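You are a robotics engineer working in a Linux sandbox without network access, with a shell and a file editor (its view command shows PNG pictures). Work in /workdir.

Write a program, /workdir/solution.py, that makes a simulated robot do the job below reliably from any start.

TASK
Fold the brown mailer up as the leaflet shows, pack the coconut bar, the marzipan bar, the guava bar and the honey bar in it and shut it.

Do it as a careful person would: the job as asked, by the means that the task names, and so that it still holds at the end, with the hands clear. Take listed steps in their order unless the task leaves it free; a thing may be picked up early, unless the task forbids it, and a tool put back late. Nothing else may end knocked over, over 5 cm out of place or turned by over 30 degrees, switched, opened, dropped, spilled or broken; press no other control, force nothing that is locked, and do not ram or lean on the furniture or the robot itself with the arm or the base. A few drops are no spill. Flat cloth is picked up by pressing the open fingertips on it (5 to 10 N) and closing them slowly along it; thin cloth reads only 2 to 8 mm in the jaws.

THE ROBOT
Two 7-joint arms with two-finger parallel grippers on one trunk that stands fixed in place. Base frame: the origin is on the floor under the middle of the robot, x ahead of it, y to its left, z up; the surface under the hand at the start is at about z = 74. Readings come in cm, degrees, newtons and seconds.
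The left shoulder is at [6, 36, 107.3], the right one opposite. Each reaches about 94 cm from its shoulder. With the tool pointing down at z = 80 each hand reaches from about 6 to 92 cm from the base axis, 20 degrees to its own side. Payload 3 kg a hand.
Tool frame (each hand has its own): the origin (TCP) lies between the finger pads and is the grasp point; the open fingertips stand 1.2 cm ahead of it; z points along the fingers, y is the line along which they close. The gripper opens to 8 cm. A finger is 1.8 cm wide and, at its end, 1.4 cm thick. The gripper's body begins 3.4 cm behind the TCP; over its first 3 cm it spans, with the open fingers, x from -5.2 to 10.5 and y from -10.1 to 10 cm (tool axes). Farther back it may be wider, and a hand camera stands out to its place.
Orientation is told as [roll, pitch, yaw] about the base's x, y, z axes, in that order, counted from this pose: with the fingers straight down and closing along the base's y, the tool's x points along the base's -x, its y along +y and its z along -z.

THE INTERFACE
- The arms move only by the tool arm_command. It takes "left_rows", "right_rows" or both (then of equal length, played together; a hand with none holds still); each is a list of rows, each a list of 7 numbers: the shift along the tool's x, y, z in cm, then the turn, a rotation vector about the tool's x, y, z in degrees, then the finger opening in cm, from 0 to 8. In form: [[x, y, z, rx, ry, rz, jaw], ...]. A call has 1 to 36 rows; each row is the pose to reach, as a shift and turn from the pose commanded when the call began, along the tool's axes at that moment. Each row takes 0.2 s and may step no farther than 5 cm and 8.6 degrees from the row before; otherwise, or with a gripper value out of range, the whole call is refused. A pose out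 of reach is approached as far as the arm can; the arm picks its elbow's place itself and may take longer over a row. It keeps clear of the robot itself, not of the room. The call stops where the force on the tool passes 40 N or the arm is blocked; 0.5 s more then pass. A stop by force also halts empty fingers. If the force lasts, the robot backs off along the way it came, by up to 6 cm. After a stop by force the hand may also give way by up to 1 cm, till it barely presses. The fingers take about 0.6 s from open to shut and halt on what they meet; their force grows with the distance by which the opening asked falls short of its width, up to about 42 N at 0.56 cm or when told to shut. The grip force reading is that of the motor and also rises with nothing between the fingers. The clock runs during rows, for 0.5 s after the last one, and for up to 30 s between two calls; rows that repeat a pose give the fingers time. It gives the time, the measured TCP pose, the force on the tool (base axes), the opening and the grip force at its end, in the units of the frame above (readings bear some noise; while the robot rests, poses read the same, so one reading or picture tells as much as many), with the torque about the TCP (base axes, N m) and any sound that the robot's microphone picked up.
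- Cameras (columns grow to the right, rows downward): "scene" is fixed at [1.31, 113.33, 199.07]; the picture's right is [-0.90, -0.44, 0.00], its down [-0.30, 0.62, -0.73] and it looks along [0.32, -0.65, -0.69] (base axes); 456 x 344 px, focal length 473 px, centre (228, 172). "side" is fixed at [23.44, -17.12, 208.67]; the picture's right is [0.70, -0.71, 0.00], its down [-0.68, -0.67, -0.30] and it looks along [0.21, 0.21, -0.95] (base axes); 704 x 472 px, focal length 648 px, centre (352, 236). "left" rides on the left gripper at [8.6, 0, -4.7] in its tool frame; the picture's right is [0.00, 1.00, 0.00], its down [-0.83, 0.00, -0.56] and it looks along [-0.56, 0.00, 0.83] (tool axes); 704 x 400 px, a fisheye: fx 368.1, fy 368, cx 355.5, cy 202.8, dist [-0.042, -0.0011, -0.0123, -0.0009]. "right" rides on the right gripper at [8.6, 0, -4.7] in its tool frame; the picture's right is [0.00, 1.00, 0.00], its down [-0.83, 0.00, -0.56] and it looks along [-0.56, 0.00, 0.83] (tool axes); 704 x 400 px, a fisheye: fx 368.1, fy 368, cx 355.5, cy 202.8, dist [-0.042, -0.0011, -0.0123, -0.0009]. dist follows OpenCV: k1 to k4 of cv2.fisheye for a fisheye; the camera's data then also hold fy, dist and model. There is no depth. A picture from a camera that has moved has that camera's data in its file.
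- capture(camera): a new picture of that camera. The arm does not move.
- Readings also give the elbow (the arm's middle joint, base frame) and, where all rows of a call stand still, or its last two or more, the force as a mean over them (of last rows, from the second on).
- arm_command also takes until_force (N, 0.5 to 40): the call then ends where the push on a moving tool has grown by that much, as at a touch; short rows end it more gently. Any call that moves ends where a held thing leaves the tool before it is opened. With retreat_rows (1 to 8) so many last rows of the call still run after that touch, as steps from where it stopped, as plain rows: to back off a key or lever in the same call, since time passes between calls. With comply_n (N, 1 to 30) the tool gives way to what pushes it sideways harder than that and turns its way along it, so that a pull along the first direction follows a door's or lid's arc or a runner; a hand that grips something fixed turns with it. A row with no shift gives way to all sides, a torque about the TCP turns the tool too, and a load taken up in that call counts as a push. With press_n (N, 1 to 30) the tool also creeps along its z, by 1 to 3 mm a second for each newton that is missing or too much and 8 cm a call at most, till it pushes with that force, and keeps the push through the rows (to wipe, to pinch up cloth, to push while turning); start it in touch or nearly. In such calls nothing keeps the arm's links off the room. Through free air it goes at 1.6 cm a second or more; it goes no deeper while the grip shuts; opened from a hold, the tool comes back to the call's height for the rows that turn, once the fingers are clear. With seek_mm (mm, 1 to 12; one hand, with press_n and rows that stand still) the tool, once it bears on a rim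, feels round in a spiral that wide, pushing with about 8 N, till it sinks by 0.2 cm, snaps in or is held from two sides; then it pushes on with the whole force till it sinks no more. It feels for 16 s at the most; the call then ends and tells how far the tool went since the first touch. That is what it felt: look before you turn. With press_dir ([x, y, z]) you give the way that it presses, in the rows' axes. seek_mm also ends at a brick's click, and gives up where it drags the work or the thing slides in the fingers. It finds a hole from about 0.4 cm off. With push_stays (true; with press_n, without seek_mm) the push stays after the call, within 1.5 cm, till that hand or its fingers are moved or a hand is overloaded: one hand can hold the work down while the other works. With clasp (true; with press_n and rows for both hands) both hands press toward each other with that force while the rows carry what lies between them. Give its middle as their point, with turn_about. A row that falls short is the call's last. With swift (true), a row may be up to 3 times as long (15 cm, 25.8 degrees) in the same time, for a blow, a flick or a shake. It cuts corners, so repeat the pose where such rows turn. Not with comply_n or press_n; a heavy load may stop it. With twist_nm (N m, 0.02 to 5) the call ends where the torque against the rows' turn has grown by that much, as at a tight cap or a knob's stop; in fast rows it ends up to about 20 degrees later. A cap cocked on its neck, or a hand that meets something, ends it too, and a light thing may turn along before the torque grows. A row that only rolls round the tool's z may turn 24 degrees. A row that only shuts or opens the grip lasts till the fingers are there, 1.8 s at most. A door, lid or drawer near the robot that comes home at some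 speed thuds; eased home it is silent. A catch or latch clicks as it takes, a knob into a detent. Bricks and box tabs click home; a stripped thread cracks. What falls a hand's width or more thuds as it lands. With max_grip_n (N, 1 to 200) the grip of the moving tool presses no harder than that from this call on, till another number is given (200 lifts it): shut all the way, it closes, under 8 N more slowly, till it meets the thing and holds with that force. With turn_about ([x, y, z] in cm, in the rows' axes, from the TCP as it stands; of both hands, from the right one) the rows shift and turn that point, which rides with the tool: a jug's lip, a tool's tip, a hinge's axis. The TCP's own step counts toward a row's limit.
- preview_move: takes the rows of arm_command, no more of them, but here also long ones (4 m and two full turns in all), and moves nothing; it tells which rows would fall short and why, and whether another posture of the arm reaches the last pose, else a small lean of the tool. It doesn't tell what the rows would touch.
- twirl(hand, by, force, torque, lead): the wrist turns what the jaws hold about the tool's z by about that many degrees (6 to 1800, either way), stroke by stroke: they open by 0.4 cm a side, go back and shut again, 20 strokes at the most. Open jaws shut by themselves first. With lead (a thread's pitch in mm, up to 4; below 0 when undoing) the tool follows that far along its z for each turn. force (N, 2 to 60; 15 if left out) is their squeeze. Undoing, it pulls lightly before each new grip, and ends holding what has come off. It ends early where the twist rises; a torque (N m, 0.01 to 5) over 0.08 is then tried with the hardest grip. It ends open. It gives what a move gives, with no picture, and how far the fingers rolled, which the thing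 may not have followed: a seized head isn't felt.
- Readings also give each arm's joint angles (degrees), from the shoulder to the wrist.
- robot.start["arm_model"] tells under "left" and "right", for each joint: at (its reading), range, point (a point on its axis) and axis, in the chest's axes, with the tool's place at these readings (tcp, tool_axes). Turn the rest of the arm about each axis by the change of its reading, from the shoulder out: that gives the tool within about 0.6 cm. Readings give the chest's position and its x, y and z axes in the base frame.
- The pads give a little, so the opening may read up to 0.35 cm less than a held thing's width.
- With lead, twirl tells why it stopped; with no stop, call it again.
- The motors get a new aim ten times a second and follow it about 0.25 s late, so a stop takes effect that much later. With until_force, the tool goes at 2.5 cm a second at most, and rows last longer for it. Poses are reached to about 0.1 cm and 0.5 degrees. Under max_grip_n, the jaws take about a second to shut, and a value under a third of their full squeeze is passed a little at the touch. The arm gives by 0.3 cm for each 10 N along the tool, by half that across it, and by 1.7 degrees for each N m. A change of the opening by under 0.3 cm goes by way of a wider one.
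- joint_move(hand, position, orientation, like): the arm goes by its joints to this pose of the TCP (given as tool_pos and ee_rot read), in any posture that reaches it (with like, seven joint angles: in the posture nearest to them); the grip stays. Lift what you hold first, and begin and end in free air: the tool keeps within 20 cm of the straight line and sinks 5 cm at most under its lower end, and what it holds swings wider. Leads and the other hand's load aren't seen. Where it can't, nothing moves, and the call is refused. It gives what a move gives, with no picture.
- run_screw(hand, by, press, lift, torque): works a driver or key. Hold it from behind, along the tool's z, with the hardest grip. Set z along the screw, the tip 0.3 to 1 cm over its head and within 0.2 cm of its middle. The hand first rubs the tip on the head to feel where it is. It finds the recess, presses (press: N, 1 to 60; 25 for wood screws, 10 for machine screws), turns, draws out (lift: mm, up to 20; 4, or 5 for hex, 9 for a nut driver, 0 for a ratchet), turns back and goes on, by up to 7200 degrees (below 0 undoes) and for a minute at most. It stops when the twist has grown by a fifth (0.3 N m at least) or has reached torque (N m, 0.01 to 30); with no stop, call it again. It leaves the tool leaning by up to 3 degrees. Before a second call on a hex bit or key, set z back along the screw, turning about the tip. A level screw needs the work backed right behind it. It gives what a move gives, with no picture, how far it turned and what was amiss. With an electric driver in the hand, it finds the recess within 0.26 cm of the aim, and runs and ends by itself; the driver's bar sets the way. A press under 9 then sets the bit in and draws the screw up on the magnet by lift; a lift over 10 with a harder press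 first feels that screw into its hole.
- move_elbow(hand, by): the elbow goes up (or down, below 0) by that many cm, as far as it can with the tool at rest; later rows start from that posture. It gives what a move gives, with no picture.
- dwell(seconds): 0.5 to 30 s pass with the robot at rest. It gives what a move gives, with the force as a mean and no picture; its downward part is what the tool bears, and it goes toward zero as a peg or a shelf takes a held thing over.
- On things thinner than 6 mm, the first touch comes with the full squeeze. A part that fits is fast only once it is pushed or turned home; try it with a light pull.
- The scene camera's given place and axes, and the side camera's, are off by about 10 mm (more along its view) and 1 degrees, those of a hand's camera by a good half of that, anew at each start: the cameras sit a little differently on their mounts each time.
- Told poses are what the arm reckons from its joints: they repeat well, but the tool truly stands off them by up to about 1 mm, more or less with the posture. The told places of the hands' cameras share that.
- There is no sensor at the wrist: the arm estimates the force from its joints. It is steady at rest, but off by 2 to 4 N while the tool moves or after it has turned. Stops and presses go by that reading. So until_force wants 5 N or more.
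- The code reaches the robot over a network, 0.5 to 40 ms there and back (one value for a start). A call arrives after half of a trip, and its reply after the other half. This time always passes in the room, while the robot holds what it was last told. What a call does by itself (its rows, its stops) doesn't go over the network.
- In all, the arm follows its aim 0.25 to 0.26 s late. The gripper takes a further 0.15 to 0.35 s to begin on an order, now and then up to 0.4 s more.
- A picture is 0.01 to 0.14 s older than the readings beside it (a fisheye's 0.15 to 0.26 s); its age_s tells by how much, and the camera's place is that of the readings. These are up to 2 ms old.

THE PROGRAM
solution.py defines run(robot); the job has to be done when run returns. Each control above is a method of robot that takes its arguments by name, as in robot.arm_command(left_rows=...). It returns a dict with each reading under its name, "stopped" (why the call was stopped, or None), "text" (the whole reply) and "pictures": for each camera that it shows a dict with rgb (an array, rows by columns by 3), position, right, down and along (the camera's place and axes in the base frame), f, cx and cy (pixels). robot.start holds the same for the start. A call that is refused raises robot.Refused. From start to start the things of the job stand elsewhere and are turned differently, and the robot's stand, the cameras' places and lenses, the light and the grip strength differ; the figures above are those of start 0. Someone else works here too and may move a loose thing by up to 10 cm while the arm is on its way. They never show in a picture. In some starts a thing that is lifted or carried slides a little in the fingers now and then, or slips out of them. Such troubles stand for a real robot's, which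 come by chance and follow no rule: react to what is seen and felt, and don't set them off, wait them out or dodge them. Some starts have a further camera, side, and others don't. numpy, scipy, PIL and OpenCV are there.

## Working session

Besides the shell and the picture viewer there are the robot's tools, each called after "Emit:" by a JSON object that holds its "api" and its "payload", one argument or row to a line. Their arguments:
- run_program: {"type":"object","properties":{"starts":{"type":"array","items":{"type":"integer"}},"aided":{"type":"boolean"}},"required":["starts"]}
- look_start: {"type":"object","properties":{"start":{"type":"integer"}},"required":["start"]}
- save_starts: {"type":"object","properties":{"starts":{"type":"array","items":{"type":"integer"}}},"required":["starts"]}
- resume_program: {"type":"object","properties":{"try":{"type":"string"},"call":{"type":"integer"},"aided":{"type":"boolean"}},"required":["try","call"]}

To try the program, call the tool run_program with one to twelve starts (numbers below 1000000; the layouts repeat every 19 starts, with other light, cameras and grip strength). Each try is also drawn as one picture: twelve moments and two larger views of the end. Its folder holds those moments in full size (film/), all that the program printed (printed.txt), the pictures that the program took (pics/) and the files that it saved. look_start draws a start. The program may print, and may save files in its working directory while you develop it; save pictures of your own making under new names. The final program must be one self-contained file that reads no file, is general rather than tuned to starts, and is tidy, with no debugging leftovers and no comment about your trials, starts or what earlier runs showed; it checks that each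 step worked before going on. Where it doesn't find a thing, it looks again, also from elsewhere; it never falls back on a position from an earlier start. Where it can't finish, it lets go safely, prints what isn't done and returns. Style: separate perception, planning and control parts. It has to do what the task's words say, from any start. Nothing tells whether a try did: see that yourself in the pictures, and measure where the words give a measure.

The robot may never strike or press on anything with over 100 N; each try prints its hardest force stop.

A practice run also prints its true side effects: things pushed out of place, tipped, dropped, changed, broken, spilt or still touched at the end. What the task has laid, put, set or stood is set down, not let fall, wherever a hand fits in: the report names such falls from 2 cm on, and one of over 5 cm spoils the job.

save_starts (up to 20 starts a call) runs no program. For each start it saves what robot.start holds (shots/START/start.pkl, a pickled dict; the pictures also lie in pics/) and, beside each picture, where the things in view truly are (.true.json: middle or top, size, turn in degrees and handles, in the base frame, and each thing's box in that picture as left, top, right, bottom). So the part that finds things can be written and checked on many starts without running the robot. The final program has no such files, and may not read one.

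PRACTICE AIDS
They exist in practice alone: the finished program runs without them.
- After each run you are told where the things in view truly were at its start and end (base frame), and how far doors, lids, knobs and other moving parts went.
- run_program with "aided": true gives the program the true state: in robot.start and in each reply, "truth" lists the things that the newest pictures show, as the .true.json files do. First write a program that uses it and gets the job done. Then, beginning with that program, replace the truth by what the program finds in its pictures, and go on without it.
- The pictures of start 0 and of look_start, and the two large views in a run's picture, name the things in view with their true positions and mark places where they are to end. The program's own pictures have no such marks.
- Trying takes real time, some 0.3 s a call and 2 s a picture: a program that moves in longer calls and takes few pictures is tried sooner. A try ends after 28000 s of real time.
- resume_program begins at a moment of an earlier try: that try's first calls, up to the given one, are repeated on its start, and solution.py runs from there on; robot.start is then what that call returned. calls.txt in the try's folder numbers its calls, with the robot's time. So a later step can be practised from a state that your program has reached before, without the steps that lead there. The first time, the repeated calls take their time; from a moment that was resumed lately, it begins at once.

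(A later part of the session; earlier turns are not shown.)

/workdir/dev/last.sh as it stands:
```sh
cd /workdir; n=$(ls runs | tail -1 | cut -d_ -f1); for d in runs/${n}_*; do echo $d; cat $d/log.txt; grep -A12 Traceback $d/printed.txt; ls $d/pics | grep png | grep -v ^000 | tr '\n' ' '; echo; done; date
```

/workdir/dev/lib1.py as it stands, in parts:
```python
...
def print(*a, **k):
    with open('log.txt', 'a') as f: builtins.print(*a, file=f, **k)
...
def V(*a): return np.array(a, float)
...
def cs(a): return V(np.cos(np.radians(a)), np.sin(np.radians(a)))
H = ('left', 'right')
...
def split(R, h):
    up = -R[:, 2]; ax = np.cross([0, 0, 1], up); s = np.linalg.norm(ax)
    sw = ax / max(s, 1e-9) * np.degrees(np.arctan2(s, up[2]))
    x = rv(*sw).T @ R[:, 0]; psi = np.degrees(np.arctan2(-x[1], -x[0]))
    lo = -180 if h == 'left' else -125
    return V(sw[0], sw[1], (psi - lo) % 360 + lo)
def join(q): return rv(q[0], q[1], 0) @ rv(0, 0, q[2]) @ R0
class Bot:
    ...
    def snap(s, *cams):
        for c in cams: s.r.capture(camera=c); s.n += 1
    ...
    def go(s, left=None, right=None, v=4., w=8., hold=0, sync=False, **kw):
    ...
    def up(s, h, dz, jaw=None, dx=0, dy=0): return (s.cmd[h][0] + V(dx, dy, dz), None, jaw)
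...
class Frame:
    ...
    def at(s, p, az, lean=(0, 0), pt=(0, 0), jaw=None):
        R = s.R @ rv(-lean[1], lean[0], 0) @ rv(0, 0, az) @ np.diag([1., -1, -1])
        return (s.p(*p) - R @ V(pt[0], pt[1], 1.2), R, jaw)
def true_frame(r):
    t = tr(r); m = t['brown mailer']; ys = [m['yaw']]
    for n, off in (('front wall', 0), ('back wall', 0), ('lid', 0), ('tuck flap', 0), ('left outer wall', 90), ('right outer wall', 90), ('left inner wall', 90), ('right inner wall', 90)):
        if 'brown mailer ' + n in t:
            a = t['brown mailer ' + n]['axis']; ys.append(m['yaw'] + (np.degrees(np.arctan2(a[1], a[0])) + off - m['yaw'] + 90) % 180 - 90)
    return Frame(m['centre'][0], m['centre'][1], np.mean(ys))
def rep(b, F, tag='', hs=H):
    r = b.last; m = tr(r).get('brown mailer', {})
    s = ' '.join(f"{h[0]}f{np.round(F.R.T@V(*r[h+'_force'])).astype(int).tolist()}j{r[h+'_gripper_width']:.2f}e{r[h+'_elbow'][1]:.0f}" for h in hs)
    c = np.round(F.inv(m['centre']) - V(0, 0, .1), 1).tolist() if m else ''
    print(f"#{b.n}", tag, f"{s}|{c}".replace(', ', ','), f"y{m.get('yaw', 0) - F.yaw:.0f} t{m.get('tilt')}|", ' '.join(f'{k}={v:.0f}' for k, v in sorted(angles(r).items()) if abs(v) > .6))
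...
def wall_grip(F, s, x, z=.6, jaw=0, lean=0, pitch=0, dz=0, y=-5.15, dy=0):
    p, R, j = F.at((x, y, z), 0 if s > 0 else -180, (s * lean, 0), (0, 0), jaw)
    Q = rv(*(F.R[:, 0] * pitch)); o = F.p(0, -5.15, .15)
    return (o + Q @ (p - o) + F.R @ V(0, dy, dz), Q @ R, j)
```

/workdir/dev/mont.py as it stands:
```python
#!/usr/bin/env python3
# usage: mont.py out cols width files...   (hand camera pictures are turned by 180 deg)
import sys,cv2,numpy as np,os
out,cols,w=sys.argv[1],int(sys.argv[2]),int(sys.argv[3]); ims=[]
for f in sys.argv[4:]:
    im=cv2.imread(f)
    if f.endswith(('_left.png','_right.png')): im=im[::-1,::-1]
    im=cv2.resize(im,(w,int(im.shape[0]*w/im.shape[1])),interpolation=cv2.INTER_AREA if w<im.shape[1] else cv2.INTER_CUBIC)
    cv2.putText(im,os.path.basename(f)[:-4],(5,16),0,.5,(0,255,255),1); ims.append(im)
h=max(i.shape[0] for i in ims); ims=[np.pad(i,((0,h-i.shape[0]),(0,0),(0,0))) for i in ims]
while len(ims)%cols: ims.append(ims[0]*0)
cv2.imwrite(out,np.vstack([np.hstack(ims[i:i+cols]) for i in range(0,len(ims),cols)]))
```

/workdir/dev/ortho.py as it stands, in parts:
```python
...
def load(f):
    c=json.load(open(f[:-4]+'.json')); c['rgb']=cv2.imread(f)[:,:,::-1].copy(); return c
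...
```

Emit:
{"api": "resume_program", "payload": {
  "try": "017_start0",
  "call": 39
}}

```text
start 0: the program ran to its end; ended at 83 s after 8 calls; force stops 0; side effects: parcel right inner is still touched; picture: runs/018_start0/film.png
truly, at the start (base frame, cm): brown mailer middle [46.9, 6.9, 74.1], turned -70.0 degrees; coconut bar middle [59.1, 29.3, 74.8], turned 174.0 degrees; brown mailer inside top [47.3, 7.1, 74.3], turned -70.0 degrees; marzipan bar middle [47.0, 33.0, 74.8], turned 114.0 degrees; guava bar middle [51.0, -27.0, 74.8], turned 122.0 degrees; honey bar middle [74.7, -16.6, 74.8], turned -131.0 degrees; brown mailer left back ear middle [49.8, 20.5, 74.1], turned to 0.0 degrees (shut 90.0, open 0.0); brown mailer left lid wing middle [57.5, 22.0, 74.1], turned to 0.0 degrees (shut 90.0, open 0.0); brown mailer left inner wall middle [40.7, 23.6, 74.1], turned to 0.0 degrees (shut 90.0, open 0.0); brown mailer left wall top middle [41.6, 21.1, 74.1], turned to 0.0 degrees (shut 90.0, open 0.0); brown mailer left outer wall middle [42.6, 18.5, 74.1], turned to -0.0 degrees (shut 90.0, open 0.0); brown mailer right inner wall middle [53.1, -9.7, 74.1], turned to 0.0 degrees (shut 90.0, open 0.0); brown mailer right wall top middle [52.2, -7.2, 74.1], turned to 0.0 degrees (shut 90.0, open 0.0); brown mailer left front ear middle [35.8, 15.3, 74.1], turned to -0.0 degrees (shut 90.0, open 0.0); brown mailer back wall middle [54.0, 9.6, 74.1], turned to -0.0 degrees (shut 90.0, open 0.0); brown mailer lid middle [61.0, 12.2, 74.1], turned to -0.0 degrees (shut 90.0, open 0.0)
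truly, at the end (base frame, cm): brown mailer middle [43.0, 2.3, 74.2], turned -88.0 degrees; coconut bar middle [59.1, 29.3, 74.8], turned 174.0 degrees; brown mailer inside top [43.4, 2.3, 74.3], turned -88.0 degrees; marzipan bar middle [47.0, 33.0, 74.8], turned 114.0 degrees; guava bar middle [51.0, -27.0, 74.8], turned 122.0 degrees; honey bar middle [74.7, -16.6, 74.8], turned -131.0 degrees; brown mailer right inner wall middle [43.7, -15.5, 74.1], turned to 0.2 degrees (shut 90.0, open 0.0); brown mailer right wall top middle [43.6, -12.8, 74.1], turned to -0.1 degrees (shut 90.0, open 0.0); brown mailer right outer wall middle [43.5, -10.0, 74.1], turned to -0.1 degrees (shut 90.0, open 0.0); brown mailer right front ear middle [36.8, -9.7, 75.9], turned to 0.1 degrees (shut 90.0, open 0.0); brown mailer right back ear middle [50.9, -9.1, 74.5], turned to 0.1 degrees (shut 90.0, open 0.0); brown mailer right lid wing middle [58.5, -7.6, 75.5], turned to 0.4 degrees (shut 90.0, open 0.0); brown mailer back wall middle [50.6, 2.6, 74.5], turned to 7.4 degrees (shut 90.0, open 0.0); brown mailer front wall middle [36.3, 2.0, 76.0], turned to 50.1 degrees (shut 90.0, open 0.0); brown mailer lid middle [57.9, 2.9, 75.4], turned to 0.1 degrees (shut 90.0, open 0.0); brown mailer left back ear middle [50.0, 14.3, 74.5], turned to 0.3 degrees (shut 90.0, open 0.0)
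truly, parts that move: brown mailer left back ear turns from 90 (shut) to 0 (open) degrees: 0 at the start, 0 to 0.3 on the way, 0.3 at the end; brown mailer left lid wing turns from 90 (shut) to 0 (open) degrees: 0 at the start, 0 to 0.2 on the way, 0.2 at the end; brown mailer left inner wall turns from 90 (shut) to 0 (open) degrees: 0 at the start, 0 to 0 on the way, 0 at the end; brown mailer left wall top turns from 90 (shut) to 0 (open) degrees: 0 at the start, 0 to 0 on the way, 0 at the end; brown mailer left outer wall turns from 90 (shut) to 0 (open) degrees: -0 at the start, -0 to 0.4 on the way, 0.3 at the end; brown mailer right inner wall turns from 90 (shut) to 0 (open) degrees: 0 at the start, 0 to 0.2 on the way, 0.2 at the end; brown mailer right wall top turns from 90 (shut) to 0 (open) degrees: 0 at the start, -0.1 to 0 on the way, -0.1 at the end; brown mailer left front ear turns from 90 (shut) to 0 (open) degrees: -0 at the start, -0 to -0 on the way, 0 at the end
```

```bash
cd /workdir; sh dev/last.sh; python dev/mont.py v/a.png 2 704 runs/018_start0/pics/0[1-9]*.png
```

```text
runs/018_start0
left [46.03, -0.52, 91.21] [-0.1, 21.6, 2.1] [17.8, 21.1, 21.6, 115.1, 7.4, 61.8, 36.9]
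right [43.82, -15.63, 75.73] [-0.1, -21.9, 92.4] [-8.4, 29.0, 36.3, 145.6, 59.2, 4.3, -128.1]
(-1, 0, 0) left hand would fall short: row 1, 2, 3, 4, 5, 6, 7, 8 (row 1: the arm would meet the other arm; short by 1.0 cm and 0.0 degrees; no clear posture reaches the last pose from here; it does with the too
(0, -1, 0) left hand would fall short: row 1, 2, 3, 4, 5, 6, 7, 8 (row 1: the arm would meet the other arm; short by 1.0 cm and 0.0 degrees; no clear posture reaches the last pose from here; it does with the too
(0, 0, -1) every row is in reach
(0, 0, 1) left hand would fall short: row 1, 2, 3, 4, 5, 6, 7, 8 (row 1: the arm would meet the other arm; short by 1.0 cm and 0.0 degrees; another posture of the arm reaches the last pose)
(1, 0, 0) every row is in reach
(0, 1, 0) every row is in reach
062_side.png 063_scene.png 
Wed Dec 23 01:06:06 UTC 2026
```

View /workdir/v/a.png

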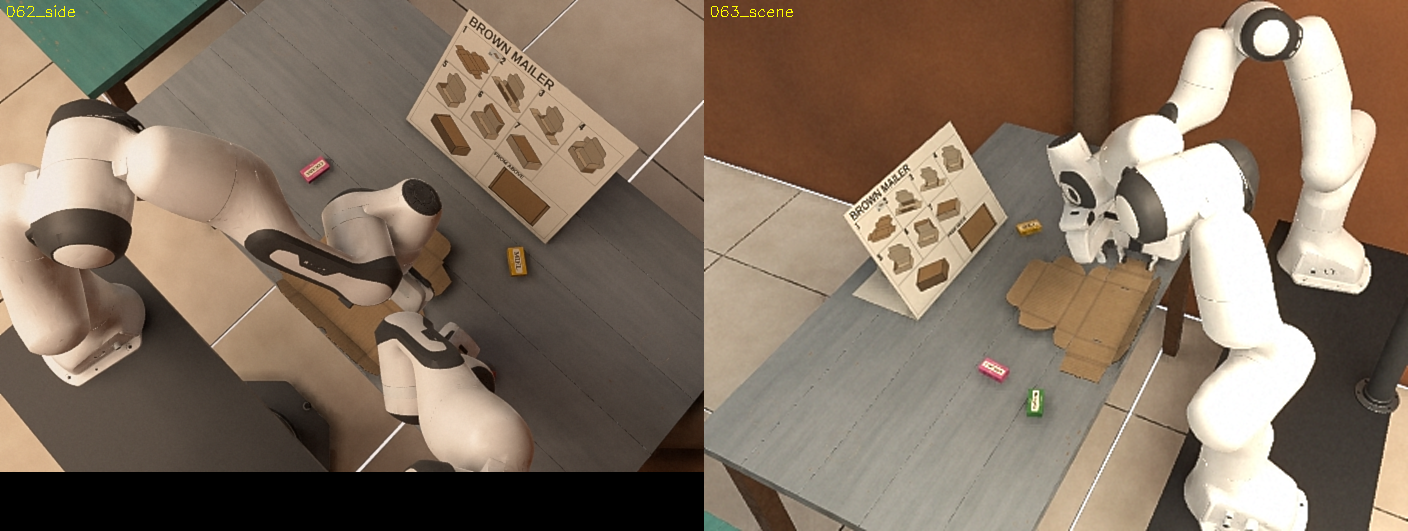

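```bash
cd /workdir && cat > dev/kin.py <<'E'
import sys; sys.path.insert(0,'/workdir/dev')
from lib1 import *
from builtins import print
MODEL = pickle.load(open('/workdir/shots/0/start.pkl','rb'))['arm_model']
M_ = {h: {k: np.array(v, float) for k, v in m.items()} for h, m in MODEL.items()}
def rod(u, a):
    K = np.array([[0,-u[2],u[1]],[u[2],0,-u[0]],[-u[1],u[0],0]]); return np.eye(3)+np.sin(a)*K+(1-np.cos(a))*K@K
for m in M_.values(): m['axis'] /= np.linalg.norm(m['axis'],axis=1)[:,None]
Z = V(0,0,107.31)
def fk(h, q):
    m = M_[h]; T = np.eye(3); t = np.zeros(3); pts = []; ax = []
    for a0, a, p, u in zip(m['at'], q, m['point'], m['axis']):
        pts.append(T @ p + t); ax.append(T @ u); Q = rod(u, np.radians(a - a0)); t = t + T @ (p - Q @ p); T = T @ Q
    return np.array(pts) + Z, np.array(ax), T @ m['tcp'] + t + Z, T @ m['tool_axes'].T
def ik(h, q, p, R, it=8, null=0):
    q = np.array(q, float); lo, hi = M_[h]['range'].T
    for _ in range(it):
        P, A, t, Q = fk(h, q); E = R @ Q.T; w = V(E[2,1]-E[1,2], E[0,2]-E[2,0], E[1,0]-E[0,1])/2
        e = np.r_[(p - t) / 30, w]
        if np.abs(e).max() < 3e-4: break
        J = np.r_[np.cross(A, t - P).T / 30, A.T]
        for k in range(2):
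            dq = np.degrees(J.T @ np.linalg.solve(J @ J.T + 1e-4 * np.eye(6), e))
            bad = ((q + dq < lo) & (q <= lo + .01)) | ((q + dq > hi) & (q >= hi - .01))
            if not bad.any(): break
            J[:, bad] = 0
        q = np.clip(q + dq * min(1, 20 / np.abs(dq).max()), lo, hi)
    return q, np.abs(e).max() * 30
def follow(h, q, p, R, n=12):
    _, _, p0, Q = fk(h, q); a, b = split(Q, h), split(R, h)
    for f in np.linspace(0, 1, n + 1)[1:]: q, e = ik(h, q, p0 + (p - p0) * f, join(a + (b - a) * f))
    return q, e
def spheres(h, q, side=-1, par=(9.5, 3.5, 4.5, 4.5, 6)):
    P, A, t, R = fk(h, q); S = []; off, rp, r6, r7, r5 = par
    for d in np.arange(13, 26, 3): S.append([*(t - R[:, 2] * d), r7])
    for d in (0, 4): S.append([*(P[5] + side * A[5] * d), r6])
    S.append([*((P[5] + t - R[:, 2] * 20.7) / 2), r6])
    for d, o, r in ((0, off, rp), (4, off, rp), (8, off-.5, rp), (12, off - 2, rp), (17, off * .45, 5), (22, 0, r5), (27, 0, r5), (33, 0, r5)): S.append([*(P[5] - A[4] * d + side * A[5] * o), r])
    for d in (-6, 6): S.append([*(P[3] + A[3] * d), 6.5])
    return np.array(S)
def gap(a, b): return (np.linalg.norm(a[:, None, :3] - b[None, :, :3], axis=2) - a[:, None, 3] - b[None, :, 3]).min()
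if __name__ == '__main__':
    ql=[17.8, 21.1, 21.6, 115.1, 7.4, 61.8, 36.9]; qr=[-8.4, 29.0, 36.3, 145.6, 59.2, 4.3, -128.1]
    print(fk('left',ql)[2], fk('right',qr)[2], M_['left']['axis'].round(1), M_['left']['range'])
    o=pickle.load(open('/workdir/runs/016_start0/probe.pkl','rb')); F = Frame(48, 6, -90, 88); D=[(ql,qr)]
    for x in o:
        if x[6] is not None and x[6]<30:
            q,e=follow('right',M_['right']['at'],*F.at((x[6]+.5,x[4],x[5]),x[2],x[3])[:2]); D.append((x[8],q))
    for sl in (1,-1):
        for sr in (1,-1):
            g=np.array([gap(spheres('left',a,sl),spheres('right',b,sr)) for a,b in D]); print(sl,sr,len(g),g[0].round(1),np.percentile(g,[0,10,50,90,100]).round(1))
E
python dev/kin.py
```

```text
[46.10814478 -0.48817666 91.16141371] [ 43.83397497 -15.62146743  75.73352283] [[ 0.   0.  -1. ]
 [ 0.1  1.   0. ]
 [ 0.3 -0.  -1. ]
 [ 0.1  1.   0. ]
 [-0.8  0.1  0.6]
 [ 0.1  1.   0. ]
 [ 0.   0.   1. ]] [[-164.  164.]
 [ -99.   99.]
 [-164.  164.]
 [   6.  174.]
 [-164.  164.]
 [ -33.  179.]
 [-209.  119.]]
1 1 82 6.3 [-5.5 -3.3  0.4  5.7 12.4]
1 -1 82 10.6 [-5.5 -1.   1.4  5.9 12.4]
-1 1 82 2.0 [-5.5 -4.  -0.8  3.7  6.9]
-1 -1 82 10.1 [-5.5 -3.3  0.1  5.1 10.1]
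```

```bash
cd /workdir
cat > dev/s2.py <<'E'
def back1(b):
    F = true_frame(b.last)
    g = lambda **k: wall_grip(F, -1, -3, **k)
    hold = lambda z: F.at((6, 8.8, z), 60, 28 * cs(60), (.9, 0), 0)
    b.go(right=F.at((16, 12, 12), 60, jaw=0), left=[F.at((-10, -8, 14), -180, jaw=8), g(z=7, y=-7.2, jaw=8)], sync=True)
    b.go(left=g(y=-7.2, jaw=8), v=1.5, hold=1)
    b.go(left=[g(y=-7.2, jaw=3), g()], v=.5, hold=5); rep(b, F, 'grip')
    b.go(right=[hold(5), hold(1.5)], sync=True); b.go(right=hold(-.6), v=.4, hold=1)
    def arc(a): return g(dy=10.3 - 10.3 * cs(a)[0], dz=10.3 * cs(a)[1], pitch=-a * .35)
    for A in ([5, 10, 20], [30, 40, 50, 62]):
        b.go(left=[arc(a) for a in A], v=1); rep(b, F, A[-1])
    b.go(left=[arc(a) for a in (50, 40, 30)], v=2); rep(b, F, 'rel')
    b.go(right=[hold(2), F.at((20, 14, 6), 60, 20 * cs(60)), F.at((26, 4, 12), 0)]); rep(b, F, 'off')
    b.go(left=[arc(a) for a in (20, 10, 3)], v=2); b.go(left=g(), v=.3); rep(b, F, 'down')
    b.go(left=g(jaw=8), hold=5); b.go(left=[g(z=1, y=-7.2, jaw=8), g(z=9, y=-7.2, jaw=8)], v=2, sync=True); rep(b, F, 'let go')
def back2(b):
    F = true_frame(b.last)
    def lid(a, out=0):
        t = np.interp(a, [130, 165], [34, 18]); d = np.interp(a, [60, 90], [2., 0])
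        e = V(5.15, .15 - d) + 16 * cs(a) + .15 * cs(a - 90)
        return F.at((-6.8 - out, *e), -180, (-t, 0), (-.9, -1.4), 0)
    hold = lambda z: F.at((18.3, 0, z), 0, (18, 0), (.9, 0), 5.5)
    b.go(left=[F.at((-20, 0, 14), -180, jaw=0), b.up('left', 4, dy=18, dx=20), lid(18, 7)], right=[hold(9), hold(9), hold(2.5)], sync=True); b.go(right=hold(-.55), v=.4, hold=1)
    for A in ([18, 30, 40, 50, 60, 70, 80, 90], [100, 110, 120, 130, 140], [150, 160, 165], [170], [173]):
        b.go(left=[lid(a) for a in A], v=2 if A[0] < 150 else .7); rep(b, F, A[-1])
    b.go(left=[lid(a) for a in (165, 150, 140, 130, 120, 110, 100, 90, 80, 70)], v=3); rep(b, F, 'rel')
    b.go(left=[lid(70, 8), F.at((-24, 0, 18), -180)], right=[hold(6), F.at((24, 0, 16), 0)], sync=True); b.snap('side'); b.go(left=(None,)); rep(b, F, 'end')
E
cat > dev/m.py <<'E'
def main(robot):
    b = Bot(robot)
    back1(b); back2(b)
E
cat dev/lib1.py dev/s2.py dev/m.py > solution.py
```

```text
(no output)
```

Emit:
{"api": "resume_program", "payload": {
  "try": "010_start0",
  "call": 21,
  "aided": true
}}

```text
start 0: the program ran to its end; ended at 92 s after 24 calls; force stops 0; side effects: none; picture: runs/019_start0/film.png
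truly, at the start (base frame, cm): brown mailer middle [46.9, 6.9, 74.1], turned -70.0 degrees; coconut bar middle [59.1, 29.3, 74.8], turned 174.0 degrees; brown mailer inside top [47.3, 7.1, 74.3], turned -70.0 degrees; marzipan bar middle [47.0, 33.0, 74.8], turned 114.0 degrees; guava bar middle [51.0, -27.0, 74.8], turned 122.0 degrees; honey bar middle [74.7, -16.6, 74.8], turned -131.0 degrees; brown mailer left back ear middle [49.8, 20.5, 74.1], turned to 0.0 degrees (shut 90.0, open 0.0); brown mailer left lid wing middle [57.5, 22.0, 74.1], turned to 0.0 degrees (shut 90.0, open 0.0); brown mailer left inner wall middle [40.7, 23.6, 74.1], turned to 0.0 degrees (shut 90.0, open 0.0); brown mailer left wall top middle [41.6, 21.1, 74.1], turned to 0.0 degrees (shut 90.0, open 0.0); brown mailer left outer wall middle [42.6, 18.5, 74.1], turned to -0.0 degrees (shut 90.0, open 0.0); brown mailer right inner wall middle [53.1, -9.7, 74.1], turned to 0.0 degrees (shut 90.0, open 0.0); brown mailer right wall top middle [52.2, -7.2, 74.1], turned to 0.0 degrees (shut 90.0, open 0.0); brown mailer left front ear middle [35.8, 15.3, 74.1], turned to -0.0 degrees (shut 90.0, open 0.0); brown mailer back wall middle [54.0, 9.6, 74.1], turned to -0.0 degrees (shut 90.0, open 0.0); brown mailer lid middle [61.0, 12.2, 74.1], turned to -0.0 degrees (shut 90.0, open 0.0)
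truly, at the end (base frame, cm): brown mailer middle [42.2, 2.3, 74.2], turned -87.0 degrees; coconut bar middle [59.1, 29.3, 74.8], turned 174.0 degrees; brown mailer inside top [42.6, 2.3, 74.3], turned -87.0 degrees; marzipan bar middle [47.0, 33.0, 74.8], turned 114.0 degrees; guava bar middle [51.0, -27.0, 74.8], turned 122.0 degrees; honey bar middle [74.7, -16.6, 74.8], turned -131.0 degrees; brown mailer right lid wing middle [47.6, -7.9, 84.0], turned to 1.1 degrees (shut 90.0, open 0.0); brown mailer left lid wing middle [46.6, 13.0, 84.0], turned to 0.3 degrees (shut 90.0, open 0.0); brown mailer right inner wall middle [43.1, -15.5, 74.1], turned to 0.5 degrees (shut 90.0, open 0.0); brown mailer right wall top middle [43.0, -12.8, 74.2], turned to -0.5 degrees (shut 90.0, open 0.0); brown mailer right back ear middle [48.4, -9.1, 76.4], turned to -3.0 degrees (shut 90.0, open 0.0); brown mailer left inner wall middle [41.3, 20.0, 74.2], turned to 0.0 degrees (shut 90.0, open 0.0); brown mailer right outer wall middle [42.9, -10.0, 74.2], turned to 0.0 degrees (shut 90.0, open 0.0); brown mailer left wall top middle [41.5, 17.3, 74.2], turned to 0.1 degrees (shut 90.0, open 0.0); brown mailer right front ear middle [35.8, -9.8, 75.4], turned to 0.1 degrees (shut 90.0, open 0.0); brown mailer left back ear middle [47.2, 14.2, 76.4], turned to -3.0 degrees (shut 90.0, open 0.0)
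truly, parts that move: brown mailer left back ear turns from 90 (shut) to 0 (open) degrees: 0 at the start, -3 to 0.3 on the way, -3 at the end; brown mailer left lid wing turns from 90 (shut) to 0 (open) degrees: 0 at the start, 0 to 0.3 on the way, 0.3 at the end; brown mailer left inner wall turns from 90 (shut) to 0 (open) degrees: 0 at the start, 0 to 0 on the way, 0 at the end; brown mailer left wall top turns from 90 (shut) to 0 (open) degrees: 0 at the start, 0 to 0.1 on the way, 0.1 at the end; brown mailer left outer wall turns from 90 (shut) to 0 (open) degrees: -0 at the start, -0 to 0.4 on the way, 0.3 at the end; brown mailer right inner wall turns from 90 (shut) to 0 (open) degrees: 0 at the start, 0 to 2.7 on the way, 0.5 at the end; brown mailer right wall top turns from 90 (shut) to 0 (open) degrees: 0 at the start, -0.7 to 2.3 on the way, -0.5 at the end; brown mailer left front ear turns from 90 (shut) to 0 (open) degrees: -0 at the start, -0 to -0 on the way, 0 at the end
```

```bash
sh /workdir/dev/last.sh
```

```text
runs/019_start0
#3 grip lf[0,-3,4]j0.42e25 rf[1,3,0]j0.00e-33|[0.0,0.2,-0.0] y0 t0| F=85
#6 20 lf[0,1,-2]j0.42e28 rf[4,-6,27]j0.00e-32|[0.0,0.5,1.8] y0 t19| B=17 F=73 L=2 rbe=1 ro=1 rw=1
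#7 62 lf[-3,-3,0]j0.26e31 rf[4,-5,26]j0.00e-32|[-0.0,2.8,4.6] y0 t60| B=60 F=52 L=2 rbe=1 ro=1 rw=1
#8 rel lf[-1,5,-1]j0.26e29 rf[4,-4,26]j0.00e-32|[0.0,0.9,2.6] y0 t29| B=29 F=71 L=1 rbe=1 ro=1 rw=1
#9 off lf[-1,0,2]j0.26e30 rf[0,2,1]j0.00e-34|[0.0,0.8,2.6] y0 t29| B=29 F=71
#11 down lf[-1,-2,6]j0.26e25 rf[1,1,0]j0.00e-34|[0.0,0.1,-0.0] y0 t0| B=23 F=90 ro=1
#13 let go lf[1,-2,2]j7.96e29 rf[0,2,1]j0.00e-34|[0.0,0.2,-0.0] y0 t0| B=23 F=50 rbe=1 ro=1
#16 90 lf[0,0,1]j0.00e38 rf[2,-3,26]j5.50e-33|[0.0,0.0,1.2] y0 t4| L=8 rbe=1 ri=3 ro=-1 rt=2 rw=1
#17 140 lf[-3,-1,3]j0.00e38 rf[-1,-1,25]j5.50e-33|[-0.0,-0.1,0.2] y0 t1| L=10 rbe=-3 ro=1 rw=1
#18 165 lf[-3,-1,4]j0.00e32 rf[1,-1,26]j5.50e-33|[-0.0,-0.3,0.1] y1 t0| F=44 rbe=-9 ri=1 rw=1
#19 170 lf[0,2,6]j0.00e34 rf[1,0,24]j5.50e-33|[-0.0,-0.3,0.1] y1 t0| F=25 T=-1 rbe=-12 ri=1 rt=-1 rw=1
#20 173 lf[-2,2,7]j0.00e34 rf[1,-1,25]j5.50e-33|[-0.0,-0.3,0.1] y1 t0| F=14 T=-1 rbe=-16 ri=1 rt=-1 rw=1
#21 rel lf[-1,0,1]j0.00e40 rf[0,-3,25]j5.50e-33|[-0.0,-0.3,0.1] y1 t0| L=20 T=-1 lbe=-3 rbe=-3 rw=1
#24 end lf[-1,-2,2]j0.00e24 rf[3,3,0]j5.48e-33|[-0.0,-0.3,0.1] y1 t0| lbe=-3 rbe=-3 rw=1
060_side.png 
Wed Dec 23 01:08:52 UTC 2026
```

```bash
cd /workdir && python - <<'E'
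s=open('dev/s2.py').read()
s=s[:s.index('def back2')]+'''def back2(b):
    F = true_frame(b.last)
    def lid(a, out=0):
        d = np.interp(a, [60, 90], [2., 0])
        e = V(5.15, .15 - d) + 16 * cs(a) + .15 * cs(a - 90)
        return F.at((6.8 + out, *e), 0, (34, 0), (-.9, 1.4), 0)
    def wall(a, out=0):
        e = V(5.15, .15) + 4.2 * cs(a) + (.15 + out) * cs(a - 90)
        t = np.interp(a, [90, 170], [38, 5])
        return F.at((-2, *e), 90, (0, t), (-.9, 0), 4)
    hold = lambda z: F.at((-18.3, 0, z), -180, (-18, 0), (.9, 0), 5.5)
    b.go(right=[F.at((22, 14, 12), 0, jaw=0), lid(17, 7)], left=[hold(9), hold(2.5)], sync=True); b.go(left=hold(-.6), v=.4, hold=1)
    for A in ([17, 30, 40, 50, 60, 70, 80, 90], [100, 110, 120, 130, 138]):
        b.go(right=[lid(a) for a in A], v=2); rep(b, F, A[-1])
    b.go(right=[lid(a) for a in (130, 115, 100, 85, 70, 60)] + [lid(60, 9)], v=3); rep(b, F, 'rel')
    b.go(right=[F.at((14, 18, 10), 90, (0, 25), jaw=4), F.at((-2, 16, 5), 90, (0, 30)), wall(65, 2.5)], sync=True); rep(b, F, 'behind')
    for A in ([70, 85, 100, 115, 130], [140, 150, 160], [168], [176], [182]):
        b.go(right=[wall(a) for a in A], v=.7 if A[0] < 160 else .3, w=4); rep(b, F, A[-1])
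    b.go(right=[wall(a) for a in (160, 140, 120, 100, 80)] + [wall(70, 4)], v=1.5); rep(b, F, 'rel')
    b.go(right=[F.at((24, 12, 10), 90, (0, 20)), F.at((26, 0, 16), 0)], left=[hold(6), F.at((-22, -6, 14), -180)], sync=True); rep(b, F, 'end')
'''
open('dev/s2.py','w').write(s)
E
cat > dev/s3.py <<'E'
def hand(s): return H[s > 0]
def take_wall(b, F, s):
    h = hand(s); g = lambda **k: wall_grip(F, s, 7.3 * s, **k)
    b.go(**{h: [F.at((20 * s, -10, 12), 90 * s - 90, jaw=8), g(z=7, y=-7.5, jaw=8)]}, sync=True)
    b.go(**{h: g(y=-7.5, jaw=8)}, v=1.5, hold=1)
    b.go(**{h: [g(y=-7.5, jaw=3.5), g()]}, v=.5, hold=5); rep(b, F, 'grip')
def drop_wall(b, F, s):
    h = hand(s); g = lambda **k: wall_grip(F, s, 7.3 * s, **k)
    b.go(**{h: g(jaw=8)}, hold=5); b.go(**{h: [g(z=1, y=-7.5, jaw=8), g(z=7, y=-7.5, jaw=8), F.at((20 * s, -10, 12), 90 * s - 90)]}, v=2.5, sync=True); rep(b, F, 'let go')
def ears(b, F, s):
    h = hand(s); az = 90 * s - 90
    def spot(e, front, half, r=3.2, z=2.8):
        u = cs(e); n = cs(e - 90); p = r * u + (.15 + np.abs(n) @ half) * n
        return V(s * (9.5 + p[0]), (p[1] - 5.15) * front, z)
    A = lambda p, t: F.at(p, az, (s * t, 0), (0, -4.7 * s), 8)
    hf = V(.87, .7); up = V(0, 0, 3.5)
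    b.go(**{h: [A(spot(-25, 1, hf) + 2 * up, 20), A(spot(-25, 1, hf), 20)]}, sync=True)
    b.go(**{h: [A(spot(e, 1, hf), 20) for e in range(0, 166, 15)]}, v=1, hold=1); rep(b, F, 'fe')
    b.go(**{h: [A(spot(e, 1, hf), 20) for e in (135, 105, 75)] + [A(V(s * 13.5, -2.5, 6.5), 25), A(V(s * 13.5, 7.5, 6.5), 33), A(V(s * 13.3, 7.5, 3), 33)]}, v=2); rep(b, F, 'behind')
    b.go(**{h: [A(spot(e, -1, hf, 3.4, 3), 33) for e in range(0, 76, 15)]}, v=1, hold=1); rep(b, F, 'be1')
    B = lambda p: F.at(p, -90, (0, -30), (0, 4.7 * s), 8); hf = V(.7, .8)
    b.go(**{h: [A(V(s * 17, 3.5, 3.5), 30), A(V(s * 20, 2, 8), 15), B(V(s * 18, 2, 6)), B(V(s * 15.5, 4.4, 2.8))]}, v=2.5, sync=True); rep(b, F, 'beside')
    b.go(**{h: [B(spot(e, -1, hf)) for e in range(45, 166, 15)]}, v=1, hold=1); rep(b, F, 'be2')
    b.go(**{h: [B(spot(e, -1, hf)) for e in (135, 105, 75)] + [B(V(s * 13, 1.5, 7)), F.at((s * 24, 0, 10), -90, jaw=0)]}, v=2, sync=True); rep(b, F, 'ears')
def side(b, F, s):
    h, o = hand(s), hand(-s); g = lambda **k: wall_grip(F, -s, -7.3 * s, **k)
    def P(x, z, t=0, jaw=0, pad=False, y=-.3): return F.at((s * x, y, z), -90, (s * t, -14 * (1 - t / 30)), (0, s * (jaw / 2 + (0 if pad else 1.4))), jaw)
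    def flap(a):
        t = np.interp(a, [40, 90], [30, 8]); d = np.interp(a, [25, 90], [1.7, 1.1])
        return P(*(V(9.85, .15) + 10.3 * cs(a) + .15 * cs(a - 90) - d * cs(90 - t)), t)
    b.go(**{o: [g(dz=.5), g(dz=6.5, pitch=36)], h: [P(24, 8, 20), P(23.5, 3, 30)]}, v=2, w=6); rep(b, F, 'lifted'); b.snap(h)
    b.go(**{h: P(18.9, 3, 30)}, v=1); rep(b, F, 'under')
    b.go(**{o: g(dz=.6), h: flap(25)}, v=1, w=5); b.go(**{o: g(dz=-.3)}, v=.2); rep(b, F, 'down')
    for A in ([35, 45, 55], [65, 75, 85, 93]):
        b.go(**{h: [flap(a) for a in A]}, v=1); rep(b, F, A[-1])
    over = lambda a: P(*(V(9.5, 5.1) + 4.1 * cs(a) + .15 * cs(a - 90)))
    for A in ([105, 120, 135], [150, 165, 178]):
        b.go(**{h: [over(a) for a in A]}, v=.7); rep(b, F, A[-1])
    b.snap(h)
    def pinch(a, r):
        x, z = V(9.15, 5) + r * cs(a) + .15 * cs(a - 90)
        return P(x, z, 0, np.interp(a, [180, 210], [10.5, 10.]) - x, True)
    b.go(**{h: [P(6.8, 5.4, 0, j, True) for j in np.linspace(.3, 3.7, 10)]}, hold=2); rep(b, F, 'open')
    for a, r in ((200, 2.5), (220, 2.8), (240, 3), (255, 3), (270, 3)):
        b.go(**{h: pinch(a, r)}, v=.3, hold=2); rep(b, F, a)
    b.snap(h)
    b.go(**{h: (None, None, 0)}, hold=3); rep(b, F, 'pinch')
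    b.go(**{h: (None, None, 3)}, hold=3); rep(b, F, 'open'); b.snap(h)
E
cat > dev/m.py <<'E'
def main(robot):
    b = Bot(robot)
    back2(b); F = true_frame(b.last); take_wall(b, F, -1); F = Frame(50, 1, -90)
    b.go(left=[b.up('left', .5), wall_grip(F, -1, -7.3, dz=.5)], v=1.5); b.go(left=wall_grip(F, -1, -7.3, dz=-.1), v=.2); rep(b, F, 'moved')
    ears(b, F, 1); side(b, F, 1)
E
cat dev/lib1.py dev/s2.py dev/s3.py dev/m.py > solution.py
```

```text
(no output)
```

Emit:
{"api": "resume_program", "payload": {
  "try": "019_start0",
  "call": 34,
  "aided": true
}}

```text
start 0: the program ran to its end; ended at 97 s after 12 calls; force stops 1, the hardest at 44 N; side effects: parcel back is still touched; parcel left inner is still touched; picture: runs/020_start0/film.png
truly, at the start (base frame, cm): brown mailer middle [46.9, 6.9, 74.1], turned -70.0 degrees; coconut bar middle [59.1, 29.3, 74.8], turned 174.0 degrees; brown mailer inside top [47.3, 7.1, 74.3], turned -70.0 degrees; marzipan bar middle [47.0, 33.0, 74.8], turned 114.0 degrees; guava bar middle [51.0, -27.0, 74.8], turned 122.0 degrees; honey bar middle [74.7, -16.6, 74.8], turned -131.0 degrees; brown mailer left back ear middle [49.8, 20.5, 74.1], turned to 0.0 degrees (shut 90.0, open 0.0); brown mailer left lid wing middle [57.5, 22.0, 74.1], turned to 0.0 degrees (shut 90.0, open 0.0); brown mailer left inner wall middle [40.7, 23.6, 74.1], turned to 0.0 degrees (shut 90.0, open 0.0); brown mailer left wall top middle [41.6, 21.1, 74.1], turned to 0.0 degrees (shut 90.0, open 0.0); brown mailer left outer wall middle [42.6, 18.5, 74.1], turned to -0.0 degrees (shut 90.0, open 0.0); brown mailer right inner wall middle [53.1, -9.7, 74.1], turned to 0.0 degrees (shut 90.0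, open 0.0); brown mailer right wall top middle [52.2, -7.2, 74.1], turned to 0.0 degrees (shut 90.0, open 0.0); brown mailer left front ear middle [35.8, 15.3, 74.1], turned to -0.0 degrees (shut 90.0, open 0.0); brown mailer back wall middle [54.0, 9.6, 74.1], turned to -0.0 degrees (shut 90.0, open 0.0); brown mailer lid middle [61.0, 12.2, 74.1], turned to -0.0 degrees (shut 90.0, open 0.0)
truly, at the end (base frame, cm): brown mailer middle [42.1, 2.4, 74.1], turned -89.0 degrees; coconut bar middle [59.1, 29.3, 74.8], turned 174.0 degrees; brown mailer inside top [42.5, 2.4, 74.3], turned -89.0 degrees; marzipan bar middle [47.0, 33.0, 74.8], turned 114.0 degrees; honey bar middle [74.7, -16.6, 74.8], turned -131.0 degrees; brown mailer left inner wall middle [41.8, 20.1, 74.2], turned to 0.3 degrees (shut 90.0, open 0.0); brown mailer back wall middle [45.3, 2.4, 75.7], turned to 142.5 degrees (shut 90.0, open 0.0); brown mailer left wall top middle [41.8, 17.4, 74.2], turned to -0.3 degrees (shut 90.0, open 0.0); brown mailer left outer wall middle [41.9, 14.7, 74.2], turned to 0.1 degrees (shut 90.0, open 0.0); brown mailer lid middle [39.4, 2.3, 80.1], turned to 1.0 degrees (shut 90.0, open 0.0); brown mailer left back ear middle [45.6, 14.1, 76.0], turned to -15.0 degrees (shut 90.0, open 0.0); brown mailer left lid wing middle [39.1, 12.7, 80.2], turned to 0.1 degrees (shut 90.0, open 0.0); brown mailer left front ear middle [35.3, 13.9, 75.9], turned to 0.0 degrees (shut 90.0, open 0.0); brown mailer front wall middle [35.4, 2.2, 76.0], turned to 49.9 degrees (shut 90.0, open 0.0); brown mailer tuck flap middle [33.7, 2.2, 84.3], turned to 1.4 degrees (shut 90.0, open 0.0); brown mailer right back ear middle [46.0, -9.2, 76.0], turned to -15.0 degrees (shut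 90.0, open 0.0)
truly, parts that move: brown mailer left back ear turns from 90 (shut) to 0 (open) degrees: 0 at the start, -18.6 to 0.3 on the way, -15 at the end; brown mailer left lid wing turns from 90 (shut) to 0 (open) degrees: 0 at the start, 0 to 0.1 on the way, 0.1 at the end; brown mailer left inner wall turns from 90 (shut) to 0 (open) degrees: 0 at the start, 0 to 3 on the way, 0.3 at the end; brown mailer left wall top turns from 90 (shut) to 0 (open) degrees: 0 at the start, -0.6 to 2.5 on the way, -0.3 at the end; brown mailer left outer wall turns from 90 (shut) to 0 (open) degrees: -0 at the start, -1.8 to 2.1 on the way, 0.1 at the end; brown mailer right inner wall turns from 90 (shut) to 0 (open) degrees: 0 at the start, 0 to 0 on the way, 0 at the end; brown mailer right wall top turns from 90 (shut) to 0 (open) degrees: 0 at the start, 0 to 0 on the way, 0 at the end; brown mailer left front ear turns from 90 (shut) to 0 (open) degrees: -0 at the start, -0 to -0 on the way, 0 at the end
```

```bash
sh /workdir/dev/last.sh
```

```text
runs/020_start0
#3 90 lf[0,-5,29]j5.46e36 rf[0,4,-2]j0.00e-39|[-0.1,0.0,1.2] y0 t4| L=8 li=3 lo=-2 lt=2 rbe=1
#4 138 lf[0,-5,29]j5.46e36 rf[2,5,3]j0.00e-42|[-0.0,-0.1,0.6] y0 t3| L=10 lbe=-3 li=1 lo=2
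#5 rel lf[-1,-5,30]j5.48e36 rf[1,3,-1]j0.00e-42|[-0.0,-0.1,0.1] y0 t0| L=1 T=2 lbe=-1 rbe=-1
#6 behind lf[-1,-4,30]j5.48e36 rf[1,3,0]j4.00e-27|[-0.0,-0.1,0.1] y0 t0| B=66 L=1 T=2 lbe=-1
#7 130 lf[0,-5,29]j5.48e36 rf[2,7,1]j4.00e-30|[-0.0,-0.1,0.1] y-1 t0| B=128 F=50 L=1 T=1 lbe=-1
#8 160 lf[0,-5,29]j5.48e36 rf[4,12,21]j4.00e-28|[-0.0,-0.1,-0.0] y-1 t0| B=142 F=50 L=1 T=1 lbe=-9
#9 168 lf[0,-5,28]j5.48e36 rf[8,11,33]j4.00e-28|[-0.0,-0.1,-0.0] y-1 t0| B=146 F=50 L=1 T=1 lbe=-19
  !! 10 ['stopped in row 2 (right hand): the force on the tool passed its limit at 44 N (the readings are from after the stop); the commanded pose is now the me']
HALT
063_left.png 064_right.png 
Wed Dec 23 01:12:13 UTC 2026
```

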